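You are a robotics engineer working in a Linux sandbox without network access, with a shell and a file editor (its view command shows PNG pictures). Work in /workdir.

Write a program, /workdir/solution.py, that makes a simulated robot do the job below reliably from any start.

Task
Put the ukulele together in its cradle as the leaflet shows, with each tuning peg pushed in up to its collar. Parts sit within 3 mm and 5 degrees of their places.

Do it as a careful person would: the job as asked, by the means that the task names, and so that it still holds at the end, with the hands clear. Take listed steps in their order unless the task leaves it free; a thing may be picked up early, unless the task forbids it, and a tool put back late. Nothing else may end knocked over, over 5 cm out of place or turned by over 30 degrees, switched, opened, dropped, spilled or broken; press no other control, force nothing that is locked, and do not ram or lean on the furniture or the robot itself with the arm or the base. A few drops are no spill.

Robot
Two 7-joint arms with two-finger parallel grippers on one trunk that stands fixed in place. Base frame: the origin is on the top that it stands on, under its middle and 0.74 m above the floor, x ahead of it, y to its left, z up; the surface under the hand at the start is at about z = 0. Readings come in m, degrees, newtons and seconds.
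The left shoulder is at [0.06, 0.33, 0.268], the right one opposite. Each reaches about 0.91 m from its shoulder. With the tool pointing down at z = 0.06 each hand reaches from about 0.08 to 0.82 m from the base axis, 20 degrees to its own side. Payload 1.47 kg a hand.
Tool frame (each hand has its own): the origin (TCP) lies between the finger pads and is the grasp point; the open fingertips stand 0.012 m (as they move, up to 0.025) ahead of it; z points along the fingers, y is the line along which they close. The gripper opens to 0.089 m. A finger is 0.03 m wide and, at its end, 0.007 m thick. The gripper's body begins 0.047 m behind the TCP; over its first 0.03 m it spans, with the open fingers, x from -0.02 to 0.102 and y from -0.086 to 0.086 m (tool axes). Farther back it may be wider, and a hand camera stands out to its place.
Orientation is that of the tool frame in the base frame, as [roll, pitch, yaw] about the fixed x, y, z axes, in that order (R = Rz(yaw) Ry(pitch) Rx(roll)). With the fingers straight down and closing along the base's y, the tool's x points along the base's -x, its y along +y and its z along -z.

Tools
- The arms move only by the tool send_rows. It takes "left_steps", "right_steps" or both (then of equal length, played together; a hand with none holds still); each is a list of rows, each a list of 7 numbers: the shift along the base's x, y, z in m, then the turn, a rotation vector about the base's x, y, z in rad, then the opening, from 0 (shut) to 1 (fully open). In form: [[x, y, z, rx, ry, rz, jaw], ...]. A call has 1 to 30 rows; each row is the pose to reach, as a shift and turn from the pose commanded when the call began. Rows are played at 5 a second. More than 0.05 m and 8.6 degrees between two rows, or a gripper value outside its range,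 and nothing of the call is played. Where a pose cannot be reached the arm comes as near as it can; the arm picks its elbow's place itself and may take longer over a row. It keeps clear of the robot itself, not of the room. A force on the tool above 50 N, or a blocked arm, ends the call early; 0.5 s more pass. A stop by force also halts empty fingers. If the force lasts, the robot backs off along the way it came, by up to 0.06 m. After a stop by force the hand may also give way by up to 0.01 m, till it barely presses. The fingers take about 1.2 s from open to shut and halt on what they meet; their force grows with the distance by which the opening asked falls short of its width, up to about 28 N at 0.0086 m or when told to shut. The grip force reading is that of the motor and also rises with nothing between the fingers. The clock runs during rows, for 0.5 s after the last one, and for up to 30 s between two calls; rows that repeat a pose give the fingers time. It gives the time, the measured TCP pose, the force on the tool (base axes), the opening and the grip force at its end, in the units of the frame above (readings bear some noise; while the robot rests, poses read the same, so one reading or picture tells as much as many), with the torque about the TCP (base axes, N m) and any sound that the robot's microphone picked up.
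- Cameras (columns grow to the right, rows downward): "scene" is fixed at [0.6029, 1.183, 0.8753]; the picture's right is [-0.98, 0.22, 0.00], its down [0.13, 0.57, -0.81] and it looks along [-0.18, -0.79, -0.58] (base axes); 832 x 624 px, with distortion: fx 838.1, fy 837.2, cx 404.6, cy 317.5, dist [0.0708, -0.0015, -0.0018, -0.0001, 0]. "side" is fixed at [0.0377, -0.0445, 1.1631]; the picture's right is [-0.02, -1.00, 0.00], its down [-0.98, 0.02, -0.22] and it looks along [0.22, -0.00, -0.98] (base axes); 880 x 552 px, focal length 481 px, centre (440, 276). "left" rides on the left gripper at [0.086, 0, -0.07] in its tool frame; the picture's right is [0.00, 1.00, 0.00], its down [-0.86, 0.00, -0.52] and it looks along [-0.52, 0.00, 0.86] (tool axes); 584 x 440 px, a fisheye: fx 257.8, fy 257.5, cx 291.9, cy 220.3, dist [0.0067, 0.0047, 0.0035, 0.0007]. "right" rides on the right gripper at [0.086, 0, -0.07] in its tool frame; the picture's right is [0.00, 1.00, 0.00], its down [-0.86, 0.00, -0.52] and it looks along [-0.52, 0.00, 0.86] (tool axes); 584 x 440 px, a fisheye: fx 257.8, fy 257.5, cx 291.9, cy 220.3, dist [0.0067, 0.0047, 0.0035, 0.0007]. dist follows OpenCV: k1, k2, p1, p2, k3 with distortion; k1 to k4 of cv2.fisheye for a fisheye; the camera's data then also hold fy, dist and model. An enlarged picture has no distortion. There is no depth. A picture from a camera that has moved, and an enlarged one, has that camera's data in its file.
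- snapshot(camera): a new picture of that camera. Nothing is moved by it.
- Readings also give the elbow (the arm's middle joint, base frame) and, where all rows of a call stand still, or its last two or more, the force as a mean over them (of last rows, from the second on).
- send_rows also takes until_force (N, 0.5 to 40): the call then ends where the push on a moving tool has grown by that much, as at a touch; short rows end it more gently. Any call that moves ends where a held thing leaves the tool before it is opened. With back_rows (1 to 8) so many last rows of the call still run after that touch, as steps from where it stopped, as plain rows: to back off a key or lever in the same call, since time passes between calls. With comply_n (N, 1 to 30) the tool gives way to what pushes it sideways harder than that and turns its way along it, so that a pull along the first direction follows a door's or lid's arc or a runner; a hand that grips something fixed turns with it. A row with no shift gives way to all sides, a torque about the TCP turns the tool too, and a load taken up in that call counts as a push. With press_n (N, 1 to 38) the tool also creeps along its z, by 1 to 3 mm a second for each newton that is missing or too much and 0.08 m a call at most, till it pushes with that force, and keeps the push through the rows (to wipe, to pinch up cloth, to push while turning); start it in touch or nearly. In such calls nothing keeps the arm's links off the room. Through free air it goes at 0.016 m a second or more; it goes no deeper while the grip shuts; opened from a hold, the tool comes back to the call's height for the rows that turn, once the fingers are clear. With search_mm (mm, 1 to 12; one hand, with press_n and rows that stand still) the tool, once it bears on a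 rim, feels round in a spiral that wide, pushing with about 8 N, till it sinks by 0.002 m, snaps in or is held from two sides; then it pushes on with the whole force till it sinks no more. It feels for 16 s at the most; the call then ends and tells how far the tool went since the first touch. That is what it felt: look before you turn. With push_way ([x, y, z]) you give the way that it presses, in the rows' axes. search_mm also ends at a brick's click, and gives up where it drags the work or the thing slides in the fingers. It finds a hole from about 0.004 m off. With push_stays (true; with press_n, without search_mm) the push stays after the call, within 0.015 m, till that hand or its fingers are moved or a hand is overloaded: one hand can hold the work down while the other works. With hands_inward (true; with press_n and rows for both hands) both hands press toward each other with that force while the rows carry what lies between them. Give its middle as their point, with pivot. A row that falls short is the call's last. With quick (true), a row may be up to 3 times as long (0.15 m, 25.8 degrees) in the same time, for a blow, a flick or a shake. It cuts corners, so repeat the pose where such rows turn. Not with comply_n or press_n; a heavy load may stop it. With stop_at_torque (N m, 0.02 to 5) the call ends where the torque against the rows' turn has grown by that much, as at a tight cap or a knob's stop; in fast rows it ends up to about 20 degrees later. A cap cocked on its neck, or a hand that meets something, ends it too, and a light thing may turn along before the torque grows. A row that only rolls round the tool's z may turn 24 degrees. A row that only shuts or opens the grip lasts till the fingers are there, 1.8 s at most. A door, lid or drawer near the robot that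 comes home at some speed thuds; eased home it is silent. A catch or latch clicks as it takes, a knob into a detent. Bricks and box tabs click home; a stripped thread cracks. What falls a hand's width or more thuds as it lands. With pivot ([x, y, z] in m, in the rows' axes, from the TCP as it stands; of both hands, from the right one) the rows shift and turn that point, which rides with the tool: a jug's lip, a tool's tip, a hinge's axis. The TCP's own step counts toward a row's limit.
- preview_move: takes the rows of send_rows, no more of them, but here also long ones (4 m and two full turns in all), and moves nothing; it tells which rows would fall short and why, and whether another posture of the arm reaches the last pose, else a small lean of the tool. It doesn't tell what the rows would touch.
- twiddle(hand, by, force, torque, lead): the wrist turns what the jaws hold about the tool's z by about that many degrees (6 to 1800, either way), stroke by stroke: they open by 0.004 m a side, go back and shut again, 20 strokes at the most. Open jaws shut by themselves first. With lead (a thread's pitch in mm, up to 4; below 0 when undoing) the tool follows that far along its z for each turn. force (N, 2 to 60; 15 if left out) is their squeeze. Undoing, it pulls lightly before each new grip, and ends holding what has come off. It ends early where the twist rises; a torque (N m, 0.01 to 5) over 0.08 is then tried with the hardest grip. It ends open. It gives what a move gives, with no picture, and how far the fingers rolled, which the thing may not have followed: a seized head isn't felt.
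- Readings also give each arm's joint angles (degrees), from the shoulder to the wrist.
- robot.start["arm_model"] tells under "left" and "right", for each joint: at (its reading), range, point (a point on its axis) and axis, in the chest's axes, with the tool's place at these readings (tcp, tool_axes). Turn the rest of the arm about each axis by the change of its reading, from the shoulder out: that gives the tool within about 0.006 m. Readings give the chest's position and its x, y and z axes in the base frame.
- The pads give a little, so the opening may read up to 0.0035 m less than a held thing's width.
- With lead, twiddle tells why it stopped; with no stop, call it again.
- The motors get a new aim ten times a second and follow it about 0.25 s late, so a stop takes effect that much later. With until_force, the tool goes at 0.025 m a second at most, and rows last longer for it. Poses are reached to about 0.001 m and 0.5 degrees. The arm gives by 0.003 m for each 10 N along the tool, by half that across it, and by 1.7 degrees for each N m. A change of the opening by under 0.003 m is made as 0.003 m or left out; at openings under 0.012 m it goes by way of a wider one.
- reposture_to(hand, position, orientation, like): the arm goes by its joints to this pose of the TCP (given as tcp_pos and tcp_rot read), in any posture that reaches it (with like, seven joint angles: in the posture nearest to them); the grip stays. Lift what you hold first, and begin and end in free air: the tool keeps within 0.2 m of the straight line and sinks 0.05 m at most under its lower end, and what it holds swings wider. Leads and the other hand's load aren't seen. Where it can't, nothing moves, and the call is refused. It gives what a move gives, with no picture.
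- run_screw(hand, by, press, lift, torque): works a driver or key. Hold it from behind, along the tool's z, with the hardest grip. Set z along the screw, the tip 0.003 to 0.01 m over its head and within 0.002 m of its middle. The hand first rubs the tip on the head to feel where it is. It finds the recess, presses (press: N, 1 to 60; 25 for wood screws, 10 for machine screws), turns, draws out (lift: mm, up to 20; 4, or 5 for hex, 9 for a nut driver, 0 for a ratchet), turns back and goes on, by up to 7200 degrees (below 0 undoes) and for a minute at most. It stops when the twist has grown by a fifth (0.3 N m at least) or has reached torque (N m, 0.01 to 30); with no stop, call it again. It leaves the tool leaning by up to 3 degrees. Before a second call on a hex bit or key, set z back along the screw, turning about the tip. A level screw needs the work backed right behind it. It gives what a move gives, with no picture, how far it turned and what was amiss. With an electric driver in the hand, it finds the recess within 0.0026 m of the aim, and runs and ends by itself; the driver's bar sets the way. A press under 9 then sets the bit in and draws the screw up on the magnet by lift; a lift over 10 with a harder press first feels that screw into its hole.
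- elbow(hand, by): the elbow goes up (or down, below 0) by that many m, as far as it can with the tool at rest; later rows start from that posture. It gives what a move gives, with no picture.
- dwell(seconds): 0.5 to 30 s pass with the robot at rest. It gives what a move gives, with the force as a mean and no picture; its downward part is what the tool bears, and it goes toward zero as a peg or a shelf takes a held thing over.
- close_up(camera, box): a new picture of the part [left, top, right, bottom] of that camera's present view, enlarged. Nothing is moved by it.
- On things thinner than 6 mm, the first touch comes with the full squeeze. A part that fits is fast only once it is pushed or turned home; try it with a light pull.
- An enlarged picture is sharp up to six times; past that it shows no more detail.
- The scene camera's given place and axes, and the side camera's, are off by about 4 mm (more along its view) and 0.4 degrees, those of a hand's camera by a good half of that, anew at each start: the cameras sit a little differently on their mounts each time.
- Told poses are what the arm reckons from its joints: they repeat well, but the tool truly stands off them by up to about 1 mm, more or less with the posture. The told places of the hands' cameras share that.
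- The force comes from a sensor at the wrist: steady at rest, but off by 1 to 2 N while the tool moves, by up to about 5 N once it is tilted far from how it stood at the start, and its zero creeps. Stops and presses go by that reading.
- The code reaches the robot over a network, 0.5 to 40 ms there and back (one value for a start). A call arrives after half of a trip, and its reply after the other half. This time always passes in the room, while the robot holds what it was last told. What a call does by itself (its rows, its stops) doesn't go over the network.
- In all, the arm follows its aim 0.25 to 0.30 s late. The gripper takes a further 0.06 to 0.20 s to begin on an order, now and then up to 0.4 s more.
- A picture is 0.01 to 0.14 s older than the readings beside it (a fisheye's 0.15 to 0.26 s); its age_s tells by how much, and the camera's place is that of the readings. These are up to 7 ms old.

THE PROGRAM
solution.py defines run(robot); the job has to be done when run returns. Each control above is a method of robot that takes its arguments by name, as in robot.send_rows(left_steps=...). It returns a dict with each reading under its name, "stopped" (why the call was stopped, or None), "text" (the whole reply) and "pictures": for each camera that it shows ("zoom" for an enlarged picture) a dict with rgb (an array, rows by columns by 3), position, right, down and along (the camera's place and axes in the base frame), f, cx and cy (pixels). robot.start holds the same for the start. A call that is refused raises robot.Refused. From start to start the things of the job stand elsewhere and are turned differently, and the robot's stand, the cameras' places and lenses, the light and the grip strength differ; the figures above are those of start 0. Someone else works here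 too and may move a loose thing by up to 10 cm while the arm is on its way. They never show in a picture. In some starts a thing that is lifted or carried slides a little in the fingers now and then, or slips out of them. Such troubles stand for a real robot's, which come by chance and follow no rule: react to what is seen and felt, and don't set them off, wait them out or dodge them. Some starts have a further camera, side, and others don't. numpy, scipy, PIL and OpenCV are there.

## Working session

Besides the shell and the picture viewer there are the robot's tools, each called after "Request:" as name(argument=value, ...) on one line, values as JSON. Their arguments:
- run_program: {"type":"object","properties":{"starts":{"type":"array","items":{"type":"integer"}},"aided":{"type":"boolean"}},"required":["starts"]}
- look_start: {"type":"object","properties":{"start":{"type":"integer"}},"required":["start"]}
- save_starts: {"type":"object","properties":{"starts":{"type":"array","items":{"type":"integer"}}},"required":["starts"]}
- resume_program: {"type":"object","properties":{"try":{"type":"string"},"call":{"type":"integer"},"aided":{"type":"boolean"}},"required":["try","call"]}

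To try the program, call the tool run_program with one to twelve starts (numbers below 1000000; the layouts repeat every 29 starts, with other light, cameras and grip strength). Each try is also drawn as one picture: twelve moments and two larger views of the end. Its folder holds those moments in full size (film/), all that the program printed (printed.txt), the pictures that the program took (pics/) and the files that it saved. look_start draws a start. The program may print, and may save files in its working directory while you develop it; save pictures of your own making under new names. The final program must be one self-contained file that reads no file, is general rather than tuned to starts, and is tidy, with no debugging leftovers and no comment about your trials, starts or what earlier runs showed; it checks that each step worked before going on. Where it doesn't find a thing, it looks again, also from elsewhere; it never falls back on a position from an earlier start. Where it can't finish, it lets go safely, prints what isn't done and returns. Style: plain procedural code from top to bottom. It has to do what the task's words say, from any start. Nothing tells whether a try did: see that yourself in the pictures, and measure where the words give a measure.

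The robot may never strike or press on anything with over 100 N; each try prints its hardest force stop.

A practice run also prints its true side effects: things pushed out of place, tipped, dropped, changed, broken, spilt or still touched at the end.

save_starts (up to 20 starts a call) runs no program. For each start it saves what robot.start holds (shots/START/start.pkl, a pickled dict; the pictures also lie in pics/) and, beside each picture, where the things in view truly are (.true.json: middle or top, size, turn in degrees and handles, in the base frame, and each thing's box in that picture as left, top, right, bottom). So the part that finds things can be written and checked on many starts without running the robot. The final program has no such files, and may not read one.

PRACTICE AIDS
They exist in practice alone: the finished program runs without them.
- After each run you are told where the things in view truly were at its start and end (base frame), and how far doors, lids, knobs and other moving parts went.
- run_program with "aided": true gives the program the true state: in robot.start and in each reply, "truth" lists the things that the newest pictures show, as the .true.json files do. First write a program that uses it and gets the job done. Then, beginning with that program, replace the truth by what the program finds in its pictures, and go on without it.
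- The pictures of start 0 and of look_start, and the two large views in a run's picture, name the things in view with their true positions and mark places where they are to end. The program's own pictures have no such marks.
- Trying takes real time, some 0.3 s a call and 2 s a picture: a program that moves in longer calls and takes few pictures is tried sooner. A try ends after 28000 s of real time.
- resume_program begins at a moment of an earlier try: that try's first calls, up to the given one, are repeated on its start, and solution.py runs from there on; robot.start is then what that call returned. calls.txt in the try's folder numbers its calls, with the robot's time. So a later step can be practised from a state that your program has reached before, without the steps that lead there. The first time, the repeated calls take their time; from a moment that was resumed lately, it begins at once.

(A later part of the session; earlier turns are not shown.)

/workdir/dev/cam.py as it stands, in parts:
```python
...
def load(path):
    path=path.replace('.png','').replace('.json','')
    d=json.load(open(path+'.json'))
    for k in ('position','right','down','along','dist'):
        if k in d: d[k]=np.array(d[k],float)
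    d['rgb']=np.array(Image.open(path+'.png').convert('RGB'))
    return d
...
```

```bash
cd /workdir/dev; cat > ros.py <<'E'
import sys,pickle,numpy as np,glob,re
for f in sorted(glob.glob('/workdir/runs/0[23]*_start*/log.pkl')):
    L=pickle.load(open(f,'rb'))
    if not L[0][2].get('truth'): continue
    out=[];last=None
    for i,(name,kw,r) in enumerate(L):
        T={t['name']:t for t in r.get('truth') or []}
        t=T.get('rosette ring')
        if t and abs(t['centre'][2]-.061)<.0015 and (last is None or abs(t['yaw']-last)>1.5):
            out.append(f"{i}:{t['yaw']:.0f}");last=t['yaw']
    if out: print(f.split('/')[3],len(L),' '.join(out[:25]))
print(t)
print([ (k,v) for k,v in T.items()][:3])
E
python3 ros.py | cut -c1-400; grep -n -i -A14 'def rosette\|ROSETTE' ../src/c_parts*.py | head -80
```

```text
026_start175 859 409:127
026_start178 1394 415:-71 464:-57 1300:69
026_start179 1179 426:176
026_start190 1310 505:-71
026_start194 2216 402:-113
026_start196 711 487:73
026_start201 920 413:76
027_start204 1419 418:-94 830:-92 1299:-94
027_start209 1363 394:104 1304:86
027_start211 1352 441:-4
027_start217 1622 596:-145 933:-124 1560:-62
027_start223 1106 442:-63
027_start225 1431 392:-87 1372:-140
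027_start230 1430 526:-11
028_start223 258 0:-63
029_start223 203 0:-63
032_start235 1456 409:138 1158:141 1216:120 1393:-110
032_start239 1356 325:83
032_start243 1280 419:46
032_start249 1347 383:124 1284:-157
032_start250 1281 435:-108 869:-106 1173:-108
032_start251 1259 386:113
032_start253 1463 456:86
{'name': 'rosette ring', 'centre': [0.32, 0.136, 0.061], 'size': [0.058, 0.058, 0.012], 'yaw': 87.0, 'tilt': 0, 'foot_top_z': [0.055, 0.067]}
[('spruce brace', {'name': 'spruce brace', 'centre': [0.321, 0.201, 0.052], 'size': [0.01, 0.128, 0.016], 'yaw': -90.0, 'tilt': 0, 'foot_top_z': [0.044, 0.06]}), ('ukulele neck', {'name': 'ukulele neck', 'centre': [0.32, -0.077, 0.044], 'size': [0.306, 0.056, 0.049], 'yaw': -90.0, 'tilt': 0, 'foot_top_z': [0.02, 0.069]}), ('spruce soundboard', {'name': 'spruce soundboard', 'centre': [0.32, 0.181, 
../src/c_parts2.py:46:    "rosette": kind_of(ring_model(), [ROSEWOOD], circle(23.7, (0, 0, 0)), [lying(12)],
../src/c_parts2.py-47-                       [turn("z", angle) for angle in range(0, 360, 15)], topple=180, falls=[lying(0, 180)]),
../src/c_parts2.py-48-    "bridge": kind_of(bridge_model(), [ROSEWOOD], corners(range(-30, 31, 6), both(7.5), [-2]), [lying(9)],
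../src/c_parts2.py-49-                      TWO_WAYS, topple=90, falls=[lying(0, 180), lying(12, 90)]),
../src/c_parts2.py-50-    "brace": bar_kind(128, 10, [SPRUCE]),
../src/c_parts2.py-51-    "peg": kind_of(peg_model(), [WHITE], corners((-23, -18, -14), (-5, 0, 5), [0]), [lying(17), lying(7)],
../src/c_parts2.py-52-                   [np.eye(4), turn("x", 180)]),
../src/c_parts2.py-53-    "saddle": bar_kind(39, 4, [WHITE]),
../src/c_parts2.py-54-    "string guide": bar_kind(36, 6, [BLACK, SHEEN]),
../src/c_parts2.py-55-}
../src/c_parts2.py-56-CRADLE = cradle_model()
../src/c_parts2.py-57-BODY_ON_PLATE = body_model(line(rectangle((-139.5, 132), both(99.8), -53.1)))
../src/c_parts2.py-58-
../src/c_parts2.py-59-
```

```bash
cd /workdir/src; cat a_base.py b_shape.py c_parts.py c_parts2.py
```

```text
"""Assemble the ukulele kit in its cradle, in the order of the leaflet.

Parts are found in hand-camera pictures and located by fitting their edges.
Each one is gripped, measured again in the fingers together with its seat,
fed in under force control and checked afterwards.
Poses are 4x4 matrices in metres; the shapes of the parts are given in mm.
"""
import contextlib
import functools
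import itertools
from types import SimpleNamespace as Record

import cv2
import numpy as np
from numpy.linalg import inv
from scipy.interpolate import CubicSpline
from scipy.linalg import block_diag
from scipy.optimize import least_squares
from scipy.sparse.csgraph import shortest_path
from scipy.spatial import ConvexHull, KDTree
from scipy.spatial.distance import cdist
from scipy.spatial.transform import Rotation

MM = 0.001
DEG = np.pi / 180
UP = np.array([0.0, 0.0, 1.0])
HANDS = ("left", "right")
PLANES = {"x": (1, 2), "y": (2, 0), "z": (0, 1)}


# ---------------------------------------------------------------- poses

def shift(x=0.0, y=0.0, z=0.0):
    pose = np.eye(4)
    pose[:3, 3] = x, y, z
    return pose


def shift_mm(x=0.0, y=0.0, z=0.0):
    return shift(x * MM, y * MM, z * MM)


def turn(axis, degrees):
    pose = np.eye(4)
    i, j = PLANES[axis]
    pose[i, i] = pose[j, j] = np.cos(degrees * DEG)
    pose[j, i] = np.sin(degrees * DEG)
    pose[i, j] = -pose[j, i]
    return pose


def apply(pose, points):
    return np.asarray(points, float) @ pose[:3, :3].T + pose[:3, 3]


def norm(vectors):
    return np.linalg.norm(vectors, axis=-1)


def unit(vectors):
    return np.asarray(vectors, float) / (norm(vectors)[..., None] + 1e-12)


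def nudged(pose, step):
    """The pose after a shift and a turn about its own origin, in base axes."""
    new = pose.copy()
    new[:3, :3] = Rotation.from_rotvec(step[3:]).as_matrix() @ pose[:3, :3]
    new[:3, 3] += step[:3]
    return new


def step_between(start, end):
    """The shift and rotation vector that nudge start to end."""
    spin = Rotation.from_matrix(end[:3, :3] @ start[:3, :3].T).as_rotvec()
    return np.concatenate([end[:3, 3] - start[:3, 3], spin])


def gap(start, end):
    """Distance in mm and angle in degrees between two poses."""
    step = step_between(start, end)
    return norm(step[:3]) / MM, norm(step[3:]) / DEG


def by_cost(options):
    """Options, each with its cost in front, from the cheapest to the dearest."""
    return sorted(options, key=lambda option: option[0])


def cheapest(options):
    return by_cost(options)[0]


def altered(record, **changes):
    return Record(**{**vars(record), **changes})


def beyond(values, band):
    """By how much the values lie outside a band round zero."""
    return values - np.clip(values, -band, band)


def spread(mm, degrees):
    """Standard deviations of a pose; each argument is one number or three."""
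    return np.concatenate([np.ones(3) * mm * MM, np.ones(3) * degrees * DEG])


# ---------------------------------------------------------------- shapes

def solid(points, drawn=True):
    """A convex piece: its edges (ends and face normals), its face planes and points on its skin."""
    points = np.array(points, float) * MM
    hull = ConvexHull(points)
    edges, skin = [], [points]
    for face, neighbours in enumerate(hull.neighbors):
        triangle = points[hull.simplices[face]]
        count = int(np.ptp(triangle, axis=0).max() / (2 * MM)) + 1
        i, j = np.triu_indices(count + 1)
        skin.append(np.c_[i, j - i, count - j] @ triangle / count)
        for corner, other in enumerate(neighbours):
            first, second = hull.equations[[face, other], :3]
            if drawn and other > face and first @ second < 0.9995:
                edges.append([*np.delete(triangle, corner, axis=0), first, second, 0])
    return Record(edges=edges, solids=[np.unique(hull.equations.round(7), axis=0)], skin=skin)


def line(points, normal=UP, closed=True, light=0):
    """Edges in a face, as of a marking or a hole; light is 1 if their left side is the lighter, -1 if the right."""
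    points = np.array(points, float) * MM
    pairs = list(zip(points, np.roll(points, -1, axis=0)))[:None if closed else -1]
    return Record(edges=[[a, b, normal, normal, light] for a, b in pairs], solids=[], skin=[points])


def corners(xs, ys, zs):
    return list(itertools.product(xs, ys, zs))


def block(xs, ys, zs, drawn=True):
    return solid(corners(xs, ys, zs), drawn)


def both(half, middle=0.0):
    return middle - half, middle + half


def at_height(points, z):
    return [(x, y, z) for x, y in points]


def rectangle(xs, ys, z):
    return at_height([(xs[0], ys[0]), (xs[1], ys[0]), (xs[1], ys[1]), (xs[0], ys[1])], z)


def circle(radius, centre, axis=2, sides=24):
    angles = np.arange(sides) * 2 * np.pi / sides
    flat = np.c_[radius * np.cos(angles), radius * np.sin(angles), np.zeros(sides)]
    return list(np.roll(flat, axis + 1, axis=1) + centre)


def turned(profile, centre=(0, 0, 0), axis=2, sides=20, drawn=True):
    """A convex piece as from a lathe; the profile lists (radius, place along the axis)."""
    rims = [circle(radius, centre + along * np.eye(3)[axis], axis, sides) for radius, along in profile]
    return solid(np.vstack(rims), drawn)


def thinned(points, spacing):
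    return points[np.unique(np.round(points / spacing).astype(int), axis=0, return_index=True)[1]]


def model_of(pieces, spacing=1.0):
    """Join pieces into a model: points along all edges, the solids that hide them, and a skin of points."""
    samples = []
    for a, b, first, second, light in (edge for piece in pieces for edge in piece.edges):
        count = max(1, int(norm(b - a) / (spacing * MM)))
        traits = [unit(b - a), first, second, light * np.cross(first, unit(b - a))]
        samples += [[a + share * (b - a), *traits] for share in (np.arange(count) + 0.5) / count]
    point, way, first, second, lighter = np.array(samples, float).reshape(-1, 5, 3).transpose(1, 0, 2)
    bend = np.sum(first * second, axis=1)
    skin = np.vstack([points for piece in pieces for points in piece.skin])
    box = np.c_[np.vstack([np.eye(3), -np.eye(3)]), np.r_[-skin.max(axis=0), skin.min(axis=0)]]
    rarity = np.sum(np.abs(way @ way[::3].T) > 0.9, axis=1, initial=1) ** -0.6
    return Record(point=point, way=way, weight=rarity * len(rarity) / (rarity.sum() + 1e-9), first=first, second=second, lighter=lighter,
                  smooth=(bend > 0.8) & (bend < 0.9999), box=box, hull=skin[ConvexHull(skin).vertices],
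                  solids=[planes for piece in pieces for planes in piece.solids],
                  skin=np.vstack([thinned(skin, 2.5 * MM), thinned(point, 1.5 * MM)]))


# ---------------------------------------------------------------- the kit
# In each model x is the long axis and z = 0 the top face (for a peg, its axis).

HALF_OUTLINE = np.array([
    (-119.5, 0.0), (-116.3, 23.9), (-105.6, 47.8), (-89.4, 65.8), (-69.8, 76.9), (-48.0, 80.9),
    (-25.7, 76.9), (-9.2, 68.2), (1.1, 59.4), (12.4, 51.5), (25.0, 48.9), (38.0, 50.9),
    (52.1, 57.6), (69.0, 60.8), (86.1, 58.3), (102.7, 49.4), (114.2, 37.5), (120.0, 27.1)])


def outline(inset=0.0, count=200):
    """The outline of body and soundboard, clockwise from one end of the flat front to the other."""
    knots = np.vstack([HALF_OUTLINE[:0:-1] * [1, -1], HALF_OUTLINE])
    lengths = np.r_[0, np.cumsum(norm(np.diff(knots, axis=0)))]
    curve, along = CubicSpline(lengths, knots), np.linspace(0, lengths[-1], count)
    points = curve(along) + inset * unit(curve(along, 1))[:, ::-1] * [1, -1]
    return np.minimum(points, [120 - inset, np.inf])


def pin(x, y, height):
    return turned([(3.1, 0), (3.1, height - 1.9), (1.7, height)], (x, y, 0), sides=16)


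def hole(radius, x, depth, sides=24):
    """Both rims of a hole that goes right through."""
    return line(circle(radius, (x, 0, 0), sides=sides), light=-1), line(circle(radius, (x, 0, -depth), sides=sides), -UP)


def body_model(*extras):
    mortise = [(120, 26), (120, 8.03), (104.1, 13.42), (104.1, -13.42), (120, -8.03), (120, -26)]
    neck_block = [(115, 22), (96.1, 22), (96.1, -22), (115, -22)]
    pocket = np.array([(-30.7, 72), (-30.7, 53.8), (-25.06, 53.8), (-25.06, 64.3),
                       (-14.33, 64.3), (-14.33, 53.8), (-8.7, 53.8), (-8.7, 61)])
    rim = outline(), outline(3.54)[2:-2], mortise, neck_block
    pieces = [line(at_height(points, 0), closed=False) for points in rim]
    pieces += [line(at_height(pocket * [1, side], -3), closed=False) for side in both(1)]
    pieces += [block((-30.7, -8.7), (54 * side, 68 * side), (-49, -3), False) for side in both(1)]
    pieces += [line(corners([120], [y], (-30, 0)), (1, 0, 0), False) for y in both(8.03)]
    pieces.append(block((96.1, 119.9), both(22), (-49, 0), False))
    wall = np.stack([outline(0.2, 33), outline(3.5, 33)], axis=1)
    for stretch in np.concatenate([wall[:-1], wall[1:]], axis=1):
        pieces.append(solid(at_height(stretch, 0) + at_height(stretch, -52), False))
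    return model_of([*pieces, *extras], 2)


def cradle_model():
    """The cradle, in the frame of the body that it holds."""
    pieces = [block((-139.5, 132), both(100), (-60, -52)), block((132, 270), both(32), (-60, -52)),
              block((243, 268), both(31.5), (-53, -22))]
    return model_of(pieces + [block((243, 268), (19 * side, 32 * side), (-53, -4)) for side in both(1)], 2)


def board_model():
    pieces = [line(at_height(outline(inset), 0), light=light) for inset, light in ((0.83, 1), (2.87, -1))]
    pieces += [line(at_height(outline(), -3.3), -UP), *hole(23, 45.16, 3.3, 72)] + [pin(-51.65, y, 8.4) for y in both(28)]
    pieces += [block(both(4, x), both(2, y), (-10, -3), False) for x in both(85) for y in both(52)]
    edge = outline(0, 33)[16:]
    for pair in zip(edge[:-1], edge[1:]):
        strip = np.vstack([pair, np.multiply(pair, [1, -1])])
        pieces.append(solid(at_height(strip, 0) + at_height(strip, -3.3), False))
    return model_of(pieces, 2)


def neck_model():
    pieces = [solid(corners([0], both(7.76), (-39.3, -3.4)) + corners([-16], both(13.1), (-39.3, -3.4))),
              solid(corners([0], both(22), (-9.4, 0)) + corners([172.3], both(18), (-9.4, 0)), False),
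              solid(corners([179.1], both(17.8), (-16.2, 0)) + corners([191.4], both(28.05), (-24.5, -6.3)), False),
              line([(0, -22, 0), (172.3, -18, 0), (172.3, 18, 0), (0, 22, 0)]),
              line([(191.4, -28.05, -6.3), (179.1, -17.8, 0), (179.1, 17.8, 0), (191.4, 28.05, -6.3)], closed=False),
              block((191.4, 289), both(28.05), (-24.5, -6.3)), pin(20.64, 0, 5.8), pin(128.35, 0, 5.8),
              solid(corners((0, 179), both(17.5), [-9]) + corners((0, 179), both(9), [-22]), False),
              block((0.2, 22), both(14), (-43, -9), False)]
    for side in both(1):
        pieces += [line(rectangle((200, 277), (8.1 * side, 17.9 * side), z), way) for z, way in ((-6.3, UP), (-24.5, -UP))]
        pieces += [line(circle(3.9, (x, 28.05 * side, -14.5), axis=1), (0, side, 0)) for x in (216.4, 261.2)]
    return model_of(pieces, 1.5)


def fretboard_model():
    pieces = [solid(corners([-101.2], both(22.76), (-5.4, 0)) + corners([101], both(17.94), (-5.4, 0)))]
    pieces += [*hole(3.5, -50.67, 5.4), *hole(3.5, 57.64, 5.4)]
    for fret, side in itertools.product(range(1, 15), both(1)):
        x = 101.06 - 345.26 * (1 - 2 ** (-fret / 12)) + 0.84 * side
        pieces.append(line(corners([x], both(18.7 - 0.022 * x), [0.6]), closed=False, light=side))
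    return model_of(pieces, 2)


def ring_model():
    pieces = [turned([(28.8, -4), (28.8, 0)], sides=72), turned([(20.5, -12), (22.5, -10), (22.5, -4)], drawn=False),
              line(circle(18.2, (0, 0, -12), sides=72), -UP)]
    inlay = (18.2, 0), (21.0, -1), (22.45, 1), (25.0, -1), (26.45, 1)
    return model_of(pieces + [line(circle(radius, (0, 0, 0), sides=72), light=light) for radius, light in inlay], 2)


def bridge_model():
    pieces = [block(both(35.9), both(11.8), (-9, 0)), line(rectangle(both(20), both(2.3), 0), light=-1)]
    return model_of([*pieces, *hole(3.5, -28, 9), *hole(3.5, 28, 9)])


def bar_model(length, width):
    """A bar with a lead-in round its foot."""
    foot = corners(both(length / 2 - 1.1), both(width / 2 - 1.1), [-16])
    return model_of([solid(corners(both(length / 2), both(width / 2), (-14.1, 0)) + foot)])


def peg_model():
    button = []
    for a, b in itertools.product(np.linspace(0, np.pi / 2, 4), repeat=2):
        x, y, z = 4.06 * (np.array([np.cos(a) * np.cos(b), np.sin(a) * np.cos(b), np.sin(b)]) - 1)
        button += corners(both(9.53 + x, -18.5), both(10.56 + y), both(4.55 + z))
    profiles = [(3.96, -10), (3.96, -4)], [(3.96, -5), (5.7, -3.06), (5.7, 0)], [(3.48, -1), (3.48, 24.5), (1.67, 26.5)]
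    return model_of([solid(button)] + [turned(profile, axis=0) for profile in profiles], 0.7)


def rack_model():
    pieces = [block(both(70), both(45), (-4.5, 0))]
    for x, y in itertools.product(both(40), both(28)):
        pieces += [block(both(4.9, x - 18.8), both(4.9, y), (-2, 10.7)),
                   block(both(5.9, x + 14.2), both(7, y), (-2, 11.6))]
        pieces += [block(both(5.9, x + 14.2), both(1.85, y + cheek), (-2, 17.3)) for cheek in both(6.05)]
    return model_of(pieces, 1.5)


def holder_model():
    slots = [line(rectangle(xs, both(half), 0), light=-1) for xs, half in (((-56, -15), 2.7), ((16, 55), 3.6))]
    return model_of([block(both(59.5), both(9), (-12, 0))] + slots, 1.5)


def leaflet_model():
    """The leaflet's sloping face; it leans back toward y from its foot on the x axis."""
    face = [(-210, 153, 265), (-210, 0, 0), (210, 0, 0), (210, 153, 265)]
    return model_of([line(face, unit([0, -265, 153]), closed=False),
                     solid(face + corners(both(210), [193], [0]), False)], 4)


# Colours as (middle, width) of log red/green, log green/blue and log brightness, against the table's.
MAHOGANY = (0.52, 0.38, 0.1), (0.17, 0.2, 0.6)
ROSEWOOD = (0.21, 0.18, -0.3), (0.1, 0.12, 0.7)
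SPRUCE = (0.26, 0.5, 0.6), (0.1, 0.18, 0.4)
WHITE = (0.1, 0.17, 0.95), (0.1, 0.13, 0.35)
BLACK = (0.12, 0.14, -1.05), (0.13, 0.2, 0.4)
SHEEN = (0.11, 0.11, -0.2), (0.1, 0.14, 0.6)
TABLE = (0.0, 0.0, -0.1), (0.07, 0.08, 0.6)

ONE_WAY = [np.eye(4)]
TWO_WAYS = [np.eye(4), turn("z", 180)]


def lying(height, roll=0):
    return shift_mm(z=height) @ turn("x", roll)


def kind_of(model, colours, patch, lies, twins=ONE_WAY, topple=0, falls=()):
    """A kind of thing: its colours and where they show, how it may lie, the turns that leave it the same,
    how far it rolls when it topples, and how else it may lie after a fall."""
    middle = (model.skin.min(axis=0) + model.skin.max(axis=0)) / 2
    twins = [shift(*middle) @ twin @ shift(*-middle) for twin in twins]
    underside = model.point[np.minimum(model.first[:, 2], model.second[:, 2]) < -0.9]
    on_top_only = cdist(model.point[:, :2], underside[:, :2]).min(axis=1, initial=1) > 1.5 * MM
    markings = altered(model, weight=model.weight * norm(model.lighter) * on_top_only)
    return Record(model=model, markings=markings, colours=colours, patch=np.array(patch, float) * MM, lies=lies, twins=twins,
                  topple=topple, falls=falls, middle=middle, hull=model.hull, size=np.ptp(model.skin, axis=0).max())


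def bar_kind(length, width, colours):
    patch = corners(np.linspace(-0.42, 0.42, 9) * length, [0], [-8])
    return kind_of(bar_model(length, width), colours, patch, [lying(16), lying(width / 2, 90)], TWO_WAYS, 90)


KINDS = {
    "leaflet": kind_of(leaflet_model(), [WHITE], corners(range(-200, 201, 10), [8], [14]), [lying(0)]),
    "body": kind_of(body_model(), [MAHOGANY], at_height(outline(22, 40), 0), [lying(60)]),
    "soundboard": kind_of(board_model(), [SPRUCE], at_height(outline(14, 40), 0), [lying(20)],
                          topple=180, falls=[lying(6, 180)]),
    "neck": kind_of(neck_model(), [MAHOGANY], corners(range(5, 285, 10), [0], [-9]), [lying(48)],
                    topple=90, falls=[lying(6, 180), lying(28, 90), lying(28, 270)]),
    "fretboard": kind_of(fretboard_model(), [ROSEWOOD], corners(range(-95, 96, 7), both(10), [0]), [lying(14)],
                         topple=180, falls=[lying(0, 180)]),
    "rack": kind_of(rack_model(), [SPRUCE], corners(range(-60, 61, 12), (-41, 0, 41), [0]), [lying(4.5)]),
    "holder": kind_of(holder_model(), [SPRUCE], corners(range(-55, 56, 10), both(6), [0]), [lying(12)], TWO_WAYS),
    "rosette": kind_of(ring_model(), [ROSEWOOD], circle(23.7, (0, 0, 0)), [lying(12)],
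                       [turn("z", angle) for angle in range(0, 360, 15)], topple=180, falls=[lying(0, 180)]),
    "bridge": kind_of(bridge_model(), [ROSEWOOD], corners(range(-30, 31, 6), both(7.5), [-2]), [lying(9)],
                      TWO_WAYS, topple=90, falls=[lying(0, 180), lying(12, 90)]),
    "brace": bar_kind(128, 10, [SPRUCE]),
    "peg": kind_of(peg_model(), [WHITE], corners((-23, -18, -14), (-5, 0, 5), [0]), [lying(17), lying(7)],
                   [np.eye(4), turn("x", 180)]),
    "saddle": bar_kind(39, 4, [WHITE]),
    "string guide": bar_kind(36, 6, [BLACK, SHEEN]),
}
CRADLE = cradle_model()
BODY_ON_PLATE = body_model(line(rectangle((-139.5, 132), both(99.8), -53.1)))
```

```bash
cd /workdir/src; cat d_fit.py d_look.py
```

```text
# ---------------------------------------------------------------- fitting edges

def pixels(view, points):
    """Where base-frame points lie in an undistorted picture."""
    local = apply(inv(view.pose), points)
    return view.f * local[..., :2] / np.maximum(local[..., 2:], 1e-4) + view.centre


def in_picture(view, spots, margin=2):
    size = np.array(view.image.shape[1::-1])
    return np.all((spots > margin) & (spots < size - 1 - margin), axis=-1)


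def colours_at(image, spots):
    spots = spots.astype(np.float32)
    return cv2.remap(image, spots[..., 0], spots[..., 1], cv2.INTER_LINEAR, borderMode=cv2.BORDER_REPLICATE)


def pierces(planes, eye, points):
    """Which lines from the points to the eye pass through a convex solid."""
    height = points @ planes[:, :3].T + planes[:, 3] + 0.05 * MM
    slope = (eye - points) @ planes[:, :3].T
    crossing = -height / np.where(slope == 0, 1e-12, slope)
    enters = np.where(slope < 0, crossing, 0).max(axis=1, initial=0)
    return enters < np.where(slope >= 0, crossing, 1).min(axis=1, initial=1)


def hidden_by(screens, eye, points):
    """Which of the points are hidden from the eye by the screens, each a model with its pose."""
    hidden = np.zeros(len(points), bool)
    for model, pose in screens:
        own_eye, own_points = apply(inv(pose), eye), apply(inv(pose), points)
        near = np.flatnonzero(pierces(model.box, own_eye, own_points))
        for planes in model.solids if len(near) else []:
            if np.max(planes[:, :3] @ own_eye + planes[:, 3]) > 0:
                hidden[near] |= pierces(planes, own_eye, own_points[near])
    return hidden


def visible_edges(model, pose, view, screens=()):
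    """Indices of the model's edge points that the view should show."""
    eye = view.pose[:3, 3]
    sight = unit(apply(inv(pose), eye) - model.point)
    first, second = np.sum(sight * model.first, axis=1), np.sum(sight * model.second, axis=1)
    shown = np.where(model.smooth, first * second < 0, np.maximum(first, second) > 0.03)
    shown &= np.abs(np.sum(sight * model.way, axis=1)) < 0.97
    points = apply(pose, model.point)
    index = np.flatnonzero(shown & in_picture(view, pixels(view, points), 4))
    return index[~hidden_by([(model, pose), *view.screens, *screens], eye, points[index])]


def find_edges(model, pose, view, index, reach):
    """Search across the model's edges, up to reach metres to either side.

    Gives the edge points, the direction in which each was searched, how far that
    way the picture's edge lies, how clear it is (0 to 1) and the size of a pixel.
    """
    points = apply(pose, model.point[index])
    ways = model.way[index] @ pose[:3, :3].T
    across = unit(np.cross(ways, points - view.pose[:3, 3]))
    spots = pixels(view, points)
    tangent = unit(pixels(view, points + ways * 1e-4) - spots)
    normal = tangent[:, ::-1] * [1, -1]
    pixel = 1e-4 / (np.sum((pixels(view, points + across * 1e-4) - spots) * normal, axis=1) + 1e-9)
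    span = max(reach / np.median(np.abs(pixel)), 2.5)
    stride = max(0.7, span / 24)
    steps = np.arange(-int(span / stride) - 2, int(span / stride) + 3) * stride
    lanes = spots[:, None] + steps[None, :, None] * normal[:, None]
    profile = sum(colours_at(view.image, lanes + side * tangent[:, None]) for side in (-2, -1, 0, 1, 2)) / 5
    change = profile[:, 2:] - profile[:, :-2]
    lighter = np.sum((model.lighter[index] @ pose[:3, :3].T) * across, axis=1) * pixel
    contrast = norm(change) * (lighter[:, None] * change.sum(axis=2) >= 0)
    before, peak, after = contrast[:, :-2], contrast[:, 1:-1], contrast[:, 2:]
    clarity = np.where((peak >= before) & (peak > after), peak ** 2 / (peak ** 2 + view.grain ** 2), 0)
    merit = clarity * peak ** 0.25 * np.exp(-1.5 * (steps[2:-2] / span) ** 2)
    best = np.arange(len(index)), merit.argmax(axis=1)
    curve = np.minimum(before[best] - 2 * peak[best] + after[best], -1e-6)
    fine = np.clip(0.5 * (before[best] - after[best]) / curve, -1, 1)
    return points, across, (steps[2:-2][best[1]] + fine * stride) * pixel, clarity[best], np.abs(pixel)


def edge_equations(model, pose, view, index, reach, *centres):
    """Weighted linear equations for nudges about some centres that lay the model on the picture's edges."""
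    points, across, offset, clarity, pixel = find_edges(model, pose, view, index, reach)
    scale = np.maximum(0.3 * reach, 0.6 * pixel)
    weight = clarity / np.sqrt(1 + (offset / scale) ** 4) / (2 * scale)
    return np.hstack([np.c_[across, np.cross(points - centre, across)] for centre in centres]) * weight[:, None], offset * weight


def edge_score(model, pose, views, screens=()):
    """The share of the model's visible edges that the pictures confirm; edges of a rare direction count more."""
    confirmed, expected = 0.0, 0.0
    for view in views:
        index = visible_edges(model, pose, view, screens)
        if len(index):
            _, _, offset, clarity, pixel = find_edges(model, pose, view, index, 0.5 * MM)
            confirmed += model.weight[index] @ (clarity * np.exp(-(offset / np.maximum(0.4 * MM, 1.1 * pixel)) ** 2))
            expected += model.weight[index].sum()
    return confirmed / max(expected, 40)


def guess_of(model, pose, doubt, frame=None):
    """A pose to be refined. doubt is its spread along and about the axes of a frame, by default at its middle."""
    frame = shift(*apply(pose, model.point.mean(axis=0))) if frame is None else frame
    return Record(model=model, pose=pose, doubt=doubt, frame=frame, anchor=inv(pose) @ frame, score=0.0)


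def fit(guesses, views, screens=(), reach=1.5):
    """The guesses, refined together on the pictures' edges, each with its edge score.

    The views of a second arm may be a little off as a whole; that error is fitted too.
    """
    error = guess_of(None, np.eye(4), spread(1, 0.15), guesses[-1].frame)
    guesses = [altered(guess) for guess in guesses]
    unknowns, pairs = [*guesses, error], list(itertools.product(guesses, views))
    centres = [each.frame[:3, 3] for each in unknowns]
    belief = block_diag(*[np.kron(np.eye(2), each.frame[:3, :3].T) / each.doubt[:, None] for each in unknowns])

    def corrected(view):
        return view if view.arm is views[0].arm else altered(view, pose=error.pose @ view.pose)

    def hiding(guess):
        return [*screens, *[(other.model, other.pose) for other in guesses if other is not guess]]

    for radius in np.geomspace(reach, 0.35, 2 + int(np.log2(reach / 0.35) * 1.5)) * MM:
        shown = [visible_edges(guess.model, guess.pose, corrected(view), hiding(guess)) for guess, view in pairs]
        for _ in range(3):
            system = [(belief, belief @ np.concatenate([step_between(each.pose @ each.anchor, each.frame) for each in unknowns]))]
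            for (guess, view), index in zip(pairs, shown):
                if len(index):
                    rows, sides = edge_equations(guess.model, guess.pose, corrected(view), index, radius, *centres)
                    moved = [1.0 * (each is guess) for each in guesses] + [-1.0 * (view.arm is not views[0].arm)]
                    system.append((rows * np.repeat(moved, 6), sides))
            rows, sides = (np.concatenate(column) for column in zip(*system))
            for each, step in zip(unknowns, np.linalg.lstsq(rows, sides, rcond=None)[0].reshape(-1, 6)):
                each.pose = nudged(each.pose @ each.anchor, step) @ inv(each.anchor)
    for guess in guesses:
        guess.score = edge_score(guess.model, guess.pose, map(corrected, views), hiding(guess))
    return guesses


def edge_field(colours):
    """For each pixel a complex number: twice the angle of the colour gradient, and its clarity from 0 to 1."""
    down, right = np.gradient(np.log(colours + 4), axis=(0, 1))
    doubled = (right + 1j * down) ** 2
    return doubled.sum(axis=2) / (np.abs(doubled).sum(axis=2) + 0.03 ** 2)


def rough_fit(guess, views, screens=(), rounds=12):
    """The guess, moved by a random search to where its edges run along the pictures', with its score."""
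    chance, model, probes = np.random.default_rng(0), guess.model, []
    for view in views:
        index = visible_edges(model, guess.pose, view, screens)
        if len(index) > 20:
            running = np.cumsum(model.weight[index])
            index = index[np.searchsorted(running, np.linspace(0, running[-1], 80))]
        shrink = max(1, round(0.7 * MM * view.f / norm((guess.frame - view.pose)[:3, 3])))
        if shrink not in view.fields:
            small = cv2.GaussianBlur(view.image, (0, 0), shrink - 0.6)[::shrink, ::shrink]
            view.fields[shrink] = edge_field(small) * view.open[::shrink, ::shrink]
        points = np.vstack([model.point[index], model.point[index] + 1e-4 * model.way[index]])
        probes.append((view, shrink, apply(inv(guess.anchor), points)))
    steps = np.zeros((10, 6))
    for reach in np.geomspace(1.2, 0.2, rounds):
        jumps = chance.normal(size=(140, 6)) * (chance.random((140, 6)) < 0.5) * chance.uniform(0.3, 1, (140, 1))
        steps = np.vstack([steps, np.repeat(steps, 14, axis=0) + reach * jumps])
        shifts, turns = np.split(steps * guess.doubt, 2, axis=1)
        turns, scores = Rotation.from_rotvec(turns).as_matrix(), np.zeros(len(steps))
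        for view, shrink, points in probes:
            moved = apply(guess.frame, points @ turns.transpose(0, 2, 1) + shifts[:, None])
            spots, ahead = np.split(pixels(view, moved) / shrink, 2, axis=1)
            tangent, field = (ahead - spots) @ [1, 1j] + 1e-12, view.fields[shrink]
            columns, rows = np.clip(spots + 0.5, 0, np.array(field.shape[::-1]) - 1).astype(int).transpose(2, 0, 1)
            scores -= (field[rows, columns] * tangent.conj() / tangent).real.sum(axis=1)
        scores = scores / max(60, sum(len(probe[2]) / 2 for probe in probes)) - 0.005 * norm(steps) ** 2
        steps = steps[np.argsort(-scores)[:10]]
    pose = guess.frame @ nudged(np.eye(4), steps[0] * guess.doubt) @ inv(guess.anchor)
    return altered(guess, pose=pose, score=scores.max())


# ---------------------------------------------------------------- finding things

# The heights, in mm, of the table, the cradle's plate and the ukulele; a fallen thing may lie on any of them.
FLOORS = (0, 9, 63)
SMALL = 0.13


def tint(colours):
    red, green, blue = np.moveaxis(np.log(colours + 4), -1, 0)
    return np.stack([red - green, green - blue, (red + green + blue) / 3], axis=-1)


def table_tint(image):
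    tints = tint(image[::4, ::4]).reshape(-1, 3)
    return np.median(tints[(np.abs(tints[:, 0] + tints[:, 1]) < 0.3) & (tints[:, 2] < 5.1)], axis=0)


def likeness(view, colours, colour):
    middle, width = np.float32(colour)
    return np.exp(-0.5 * np.sum(((tint(colours) - view.table - middle) / width) ** 2, axis=-1))


def laid_flat(view, height, cell):
    """The picture as it falls on a level plane: the grid's corner, its colours, and which cells it shows."""
    eye, (rows, columns) = view.pose[:3, 3], view.image.shape[:2]
    lens = np.array([[view.f, 0, view.centre[0]], [0, view.f, view.centre[1]], [0, 0, 1]]) @ view.pose[:3, :3].T
    rays = np.array(corners((0, columns), (0, rows), [1])) @ np.linalg.inv(lens).T
    ends = eye[:2] + (eye[2] - height) * np.clip(rays[:, :2] / np.maximum(-rays[:, 2:], 0.01), -0.9, 0.9)
    corner, size = ends.min(axis=0), (np.ptp(ends, axis=0) / cell + 9).astype(int).tolist()
    plane = lens @ np.c_[np.eye(3)[:, :2] * cell, [*corner, height] - eye]
    image = cv2.GaussianBlur(view.image, (0, 0), max(0.3, 0.6 * cell * view.f / (eye[2] - height)))
    flags = cv2.INTER_LINEAR | cv2.WARP_INVERSE_MAP
    seen = cv2.warpPerspective(view.open, plane, size, flags=flags)
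    return corner, cv2.warpPerspective(image, plane, size, flags=flags, borderMode=cv2.BORDER_REPLICATE), seen


def plan_of(kind, lie):
    """A thing's plan view in complex numbers: its height, edge points with their weights, and its coloured patch.

    Beyond the thing's ends the weights are reversed, since its long edges must stop there.
    """
    model = kind.model
    first, second = model.first @ lie[2, :3], model.second @ lie[2, :3]
    edge, way = apply(lie, model.point), model.way @ lie[:3, :3].T
    shown = np.where(model.smooth, first * second < 1e-6, np.maximum(first, second) > 0.1) & (np.abs(way[:, 2]) < 0.7)
    height = np.median(edge[shown, 2])
    shown &= np.abs(edge[:, 2] - height) < 8 * MM
    edge, way, patch = edge[shown, :2] @ [1, 1j], way[shown, :2] @ [1, 1j], apply(lie, kind.patch)[:, :2] @ [1, 1j]
    running = np.cumsum(np.sum(np.abs((way[:, None] / way).real) > 0.9, axis=1) ** -0.6)
    chosen = np.searchsorted(running, np.linspace(0, running[-1], 48, endpoint=False))
    lengthwise = chosen[np.abs(way[chosen].real) > 0.95][::2]
    beyond = [end + 1j * edge[lengthwise].imag for end in (edge.real.min() - 6 * MM, edge.real.max() + 6 * MM)]
    weights = np.r_[-way[chosen] ** 2, np.full(2 * len(lengthwise), 0.7)] / len(chosen)
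    return height, np.concatenate([edge[chosen], *beyond]), weights, patch


def sightings(kind, lie, view):
    """Likely poses of a thing that lies so, from the match of its plan view with one picture, as (merit, pose)."""
    height, edge, weights, patch = plan_of(kind, lie)
    cell, anchor = np.clip(kind.size / 90, 1.3 * MM, 3 * MM), patch[len(patch) // 2]
    corner, colours, seen = laid_flat(view, height, cell)
    border = int((1.3 * kind.size + 6 * MM) / cell)
    field = np.pad(seen * edge_field(colours), border)
    alike = np.pad(np.max([likeness(view, colours, colour) for colour in kind.colours], axis=0), border)
    promise = (alike * np.minimum(cv2.blur(np.abs(field), (border // 5, border // 5)), 0.4)).ravel()
    seeds = np.flatnonzero(promise > 0.1)
    best, angle = np.zeros(alike.size, np.float32), np.zeros(alike.size)
    upright = sum((lie @ twin @ inv(lie))[2, 2] > 0.9 for twin in kind.twins)
    for yaw in np.arange(0, 360 / upright, np.clip(cell / kind.size * 200, 2, 7.5)):
        spin = np.exp(1j * yaw * DEG)
        steps = [np.round((places - anchor) * spin / cell) for places in (patch[::2], edge)]
        inside, rim = [(step.imag * alike.shape[1] + step.real).astype(int) for step in steps]
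        stencil = np.conj(weights * spin ** 2).astype(np.complex64)
        tried = seeds[(field.take(seeds[:, None] + rim[::5]) @ stencil[::5]).real > 0.04]
        merit = (field.take(tried[:, None] + rim) @ stencil).real + 0.5 * alike.take(tried[:, None] + inside).mean(axis=1)
        better = merit > best[tried]
        best[tried[better]], angle[tried[better]] = merit[better], yaw
    peaks = np.flatnonzero((best == cv2.dilate(best.reshape(alike.shape), np.ones((7, 7))).ravel()) & (best > 0.55))
    places = corner + cell * (np.c_[peaks % alike.shape[1], peaks // alike.shape[1]] - border)
    return [(best[peak], shift(*place) @ turn("z", angle[peak]) @ shift(-anchor.real, -anchor.imag) @ lie)
            for peak, place in zip(peaks, places)]


def views_of(point, views, screens):
    """The views that show a point, the closest first."""
    showing = [view for view in views if in_picture(view, pixels(view, point), 12)
               and not hidden_by([*view.screens, *screens], view.pose[:3, 3], point[None])[0]]
    return sorted(showing, key=lambda view: norm(point - view.pose[:3, 3]) / view.f)


def colour_score(kind, pose, views):
    """How well each of the thing's colours shows in the view that suits it best."""
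    patches = [(view, colours_at(view.image, pixels(view, apply(pose, kind.patch))[None])) for view in views]
    return np.prod([max(likeness(view, patch, colour).mean() for view, patch in patches) for colour in kind.colours])


def unexplained(view, screens):
    """The view with the edges of known things struck out."""
    rest = view.open.copy()
    for model, pose in screens:
        index = visible_edges(model, pose, view, [screen for screen in screens if screen[1] is not pose])
        columns, rows = np.round(pixels(view, apply(pose, model.point[index]))).astype(int).T
        rest[rows, columns] = 0
    return altered(view, open=cv2.erode(rest, np.ones((5, 5))), fields={})


def leanings(kind, pose):
    """Poses in which a thing that seems to lie flat may really lean against something."""
    middle = pose @ shift(*kind.middle)
    for heading in range(0, 360, 60 if kind.size < SMALL else 180):
        leaning = nudged(middle, np.r_[0, 0, 0, 45 * DEG * (turn("z", heading) @ pose)[:3, 0]]) @ shift(*-kind.middle)
        yield shift(z=lowest(kind, pose) - lowest(kind, leaning)) @ leaning


def search(kind, views, screens, fallen):
    """The places where the pictures may show a thing of this kind, best first, as (score, pose)."""
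    lies = [shift_mm(z=floor) @ lie for floor in FLOORS for lie in (*kind.lies, *kind.falls)] if fallen else kind.lies
    views, tries = [unexplained(view, screens) for view in views], 60 if fallen or kind.size < SMALL else 12
    seen = [(merit, pose, view) for view in views for lie in lies for merit, pose in sightings(kind, lie, view)]
    checked, found = [], []
    for _, pose, view in sorted(seen, key=lambda entry: -entry[0]):
        patch = apply(pose, kind.patch)
        top = np.r_[patch.mean(axis=0)[:2], patch[:, 2].max() + 3 * MM]
        if len(checked) == tries or any(np.abs(patch - other).max() < 3 * MM for other in checked):
            continue
        if views_of(top, [view], screens):
            checked.append(patch)
            near, poses = views_of(top, views, screens), [pose]
            for leaning in leanings(kind, pose) if fallen and len(checked) <= 6 else ():
                poses.append(rough_fit(guess_of(kind.model, leaning, spread(7, (14, 14, 6))), near[:4], screens).pose)
            for pose in poses:
                guess = rough_fit(guess_of(kind.model, pose, spread((3, 3, 5), (8, 8, 3))), near[:4], screens, rounds=8)
                support = min(len(near), 3) / 3 * colour_score(kind, guess.pose, near)
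                found.append((guess.score * support ** 0.25 - 0.03 * max(0, -lowest(kind, guess.pose) / MM - 3), guess.pose))
    distinct = []
    for score, pose in sorted(found, key=lambda entry: -entry[0]):
        if all(norm(apply(pose, kind.middle) - apply(other, kind.middle)) > 18 * MM for _, other in distinct):
            distinct.append((score, pose))
    return distinct


def calibrate(model, expected, views):
    """The correction of a hand camera's mount, and the pose of the model, on which its views agree."""
    unknown, sights = np.zeros(12), []

    def seen_from(view, unknown):
        return view.pose @ inv(view.told @ nudged(np.eye(4), unknown[:6])) @ nudged(expected, unknown[6:])

    def misfit(unknown):
        errors = np.concatenate([rows @ step_between(pose, seen_from(view, unknown)) for view, pose, rows in sights])
        return np.r_[errors / (1 + errors ** 2) ** 0.3, unknown / np.r_[spread(3, 0.3), spread((9, 9, 0.5), (0.1, 0.1, 3))]]

    for doubt in spread(4, (1, 1, 1.5)), spread(2, 0.5):
        sights.clear()
        for view in views:
            guess = guess_of(model, seen_from(view, unknown), doubt)
            fits = [fit([start], [view])[0] for start in (guess, rough_fit(guess, [view], rounds=25))]
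            pose = max(fits, key=lambda each: each.score).pose
            rows = edge_equations(model, pose, view, visible_edges(model, pose, view), 0.5 * MM, pose[:3, 3])[0]
            sights.append((view, pose, rows * edge_score(model, pose, [view]) ** 4))
        unknown = least_squares(misfit, unknown, x_scale=1e-3).x
    return nudged(np.eye(4), unknown[:6]), nudged(expected, unknown[6:])
```

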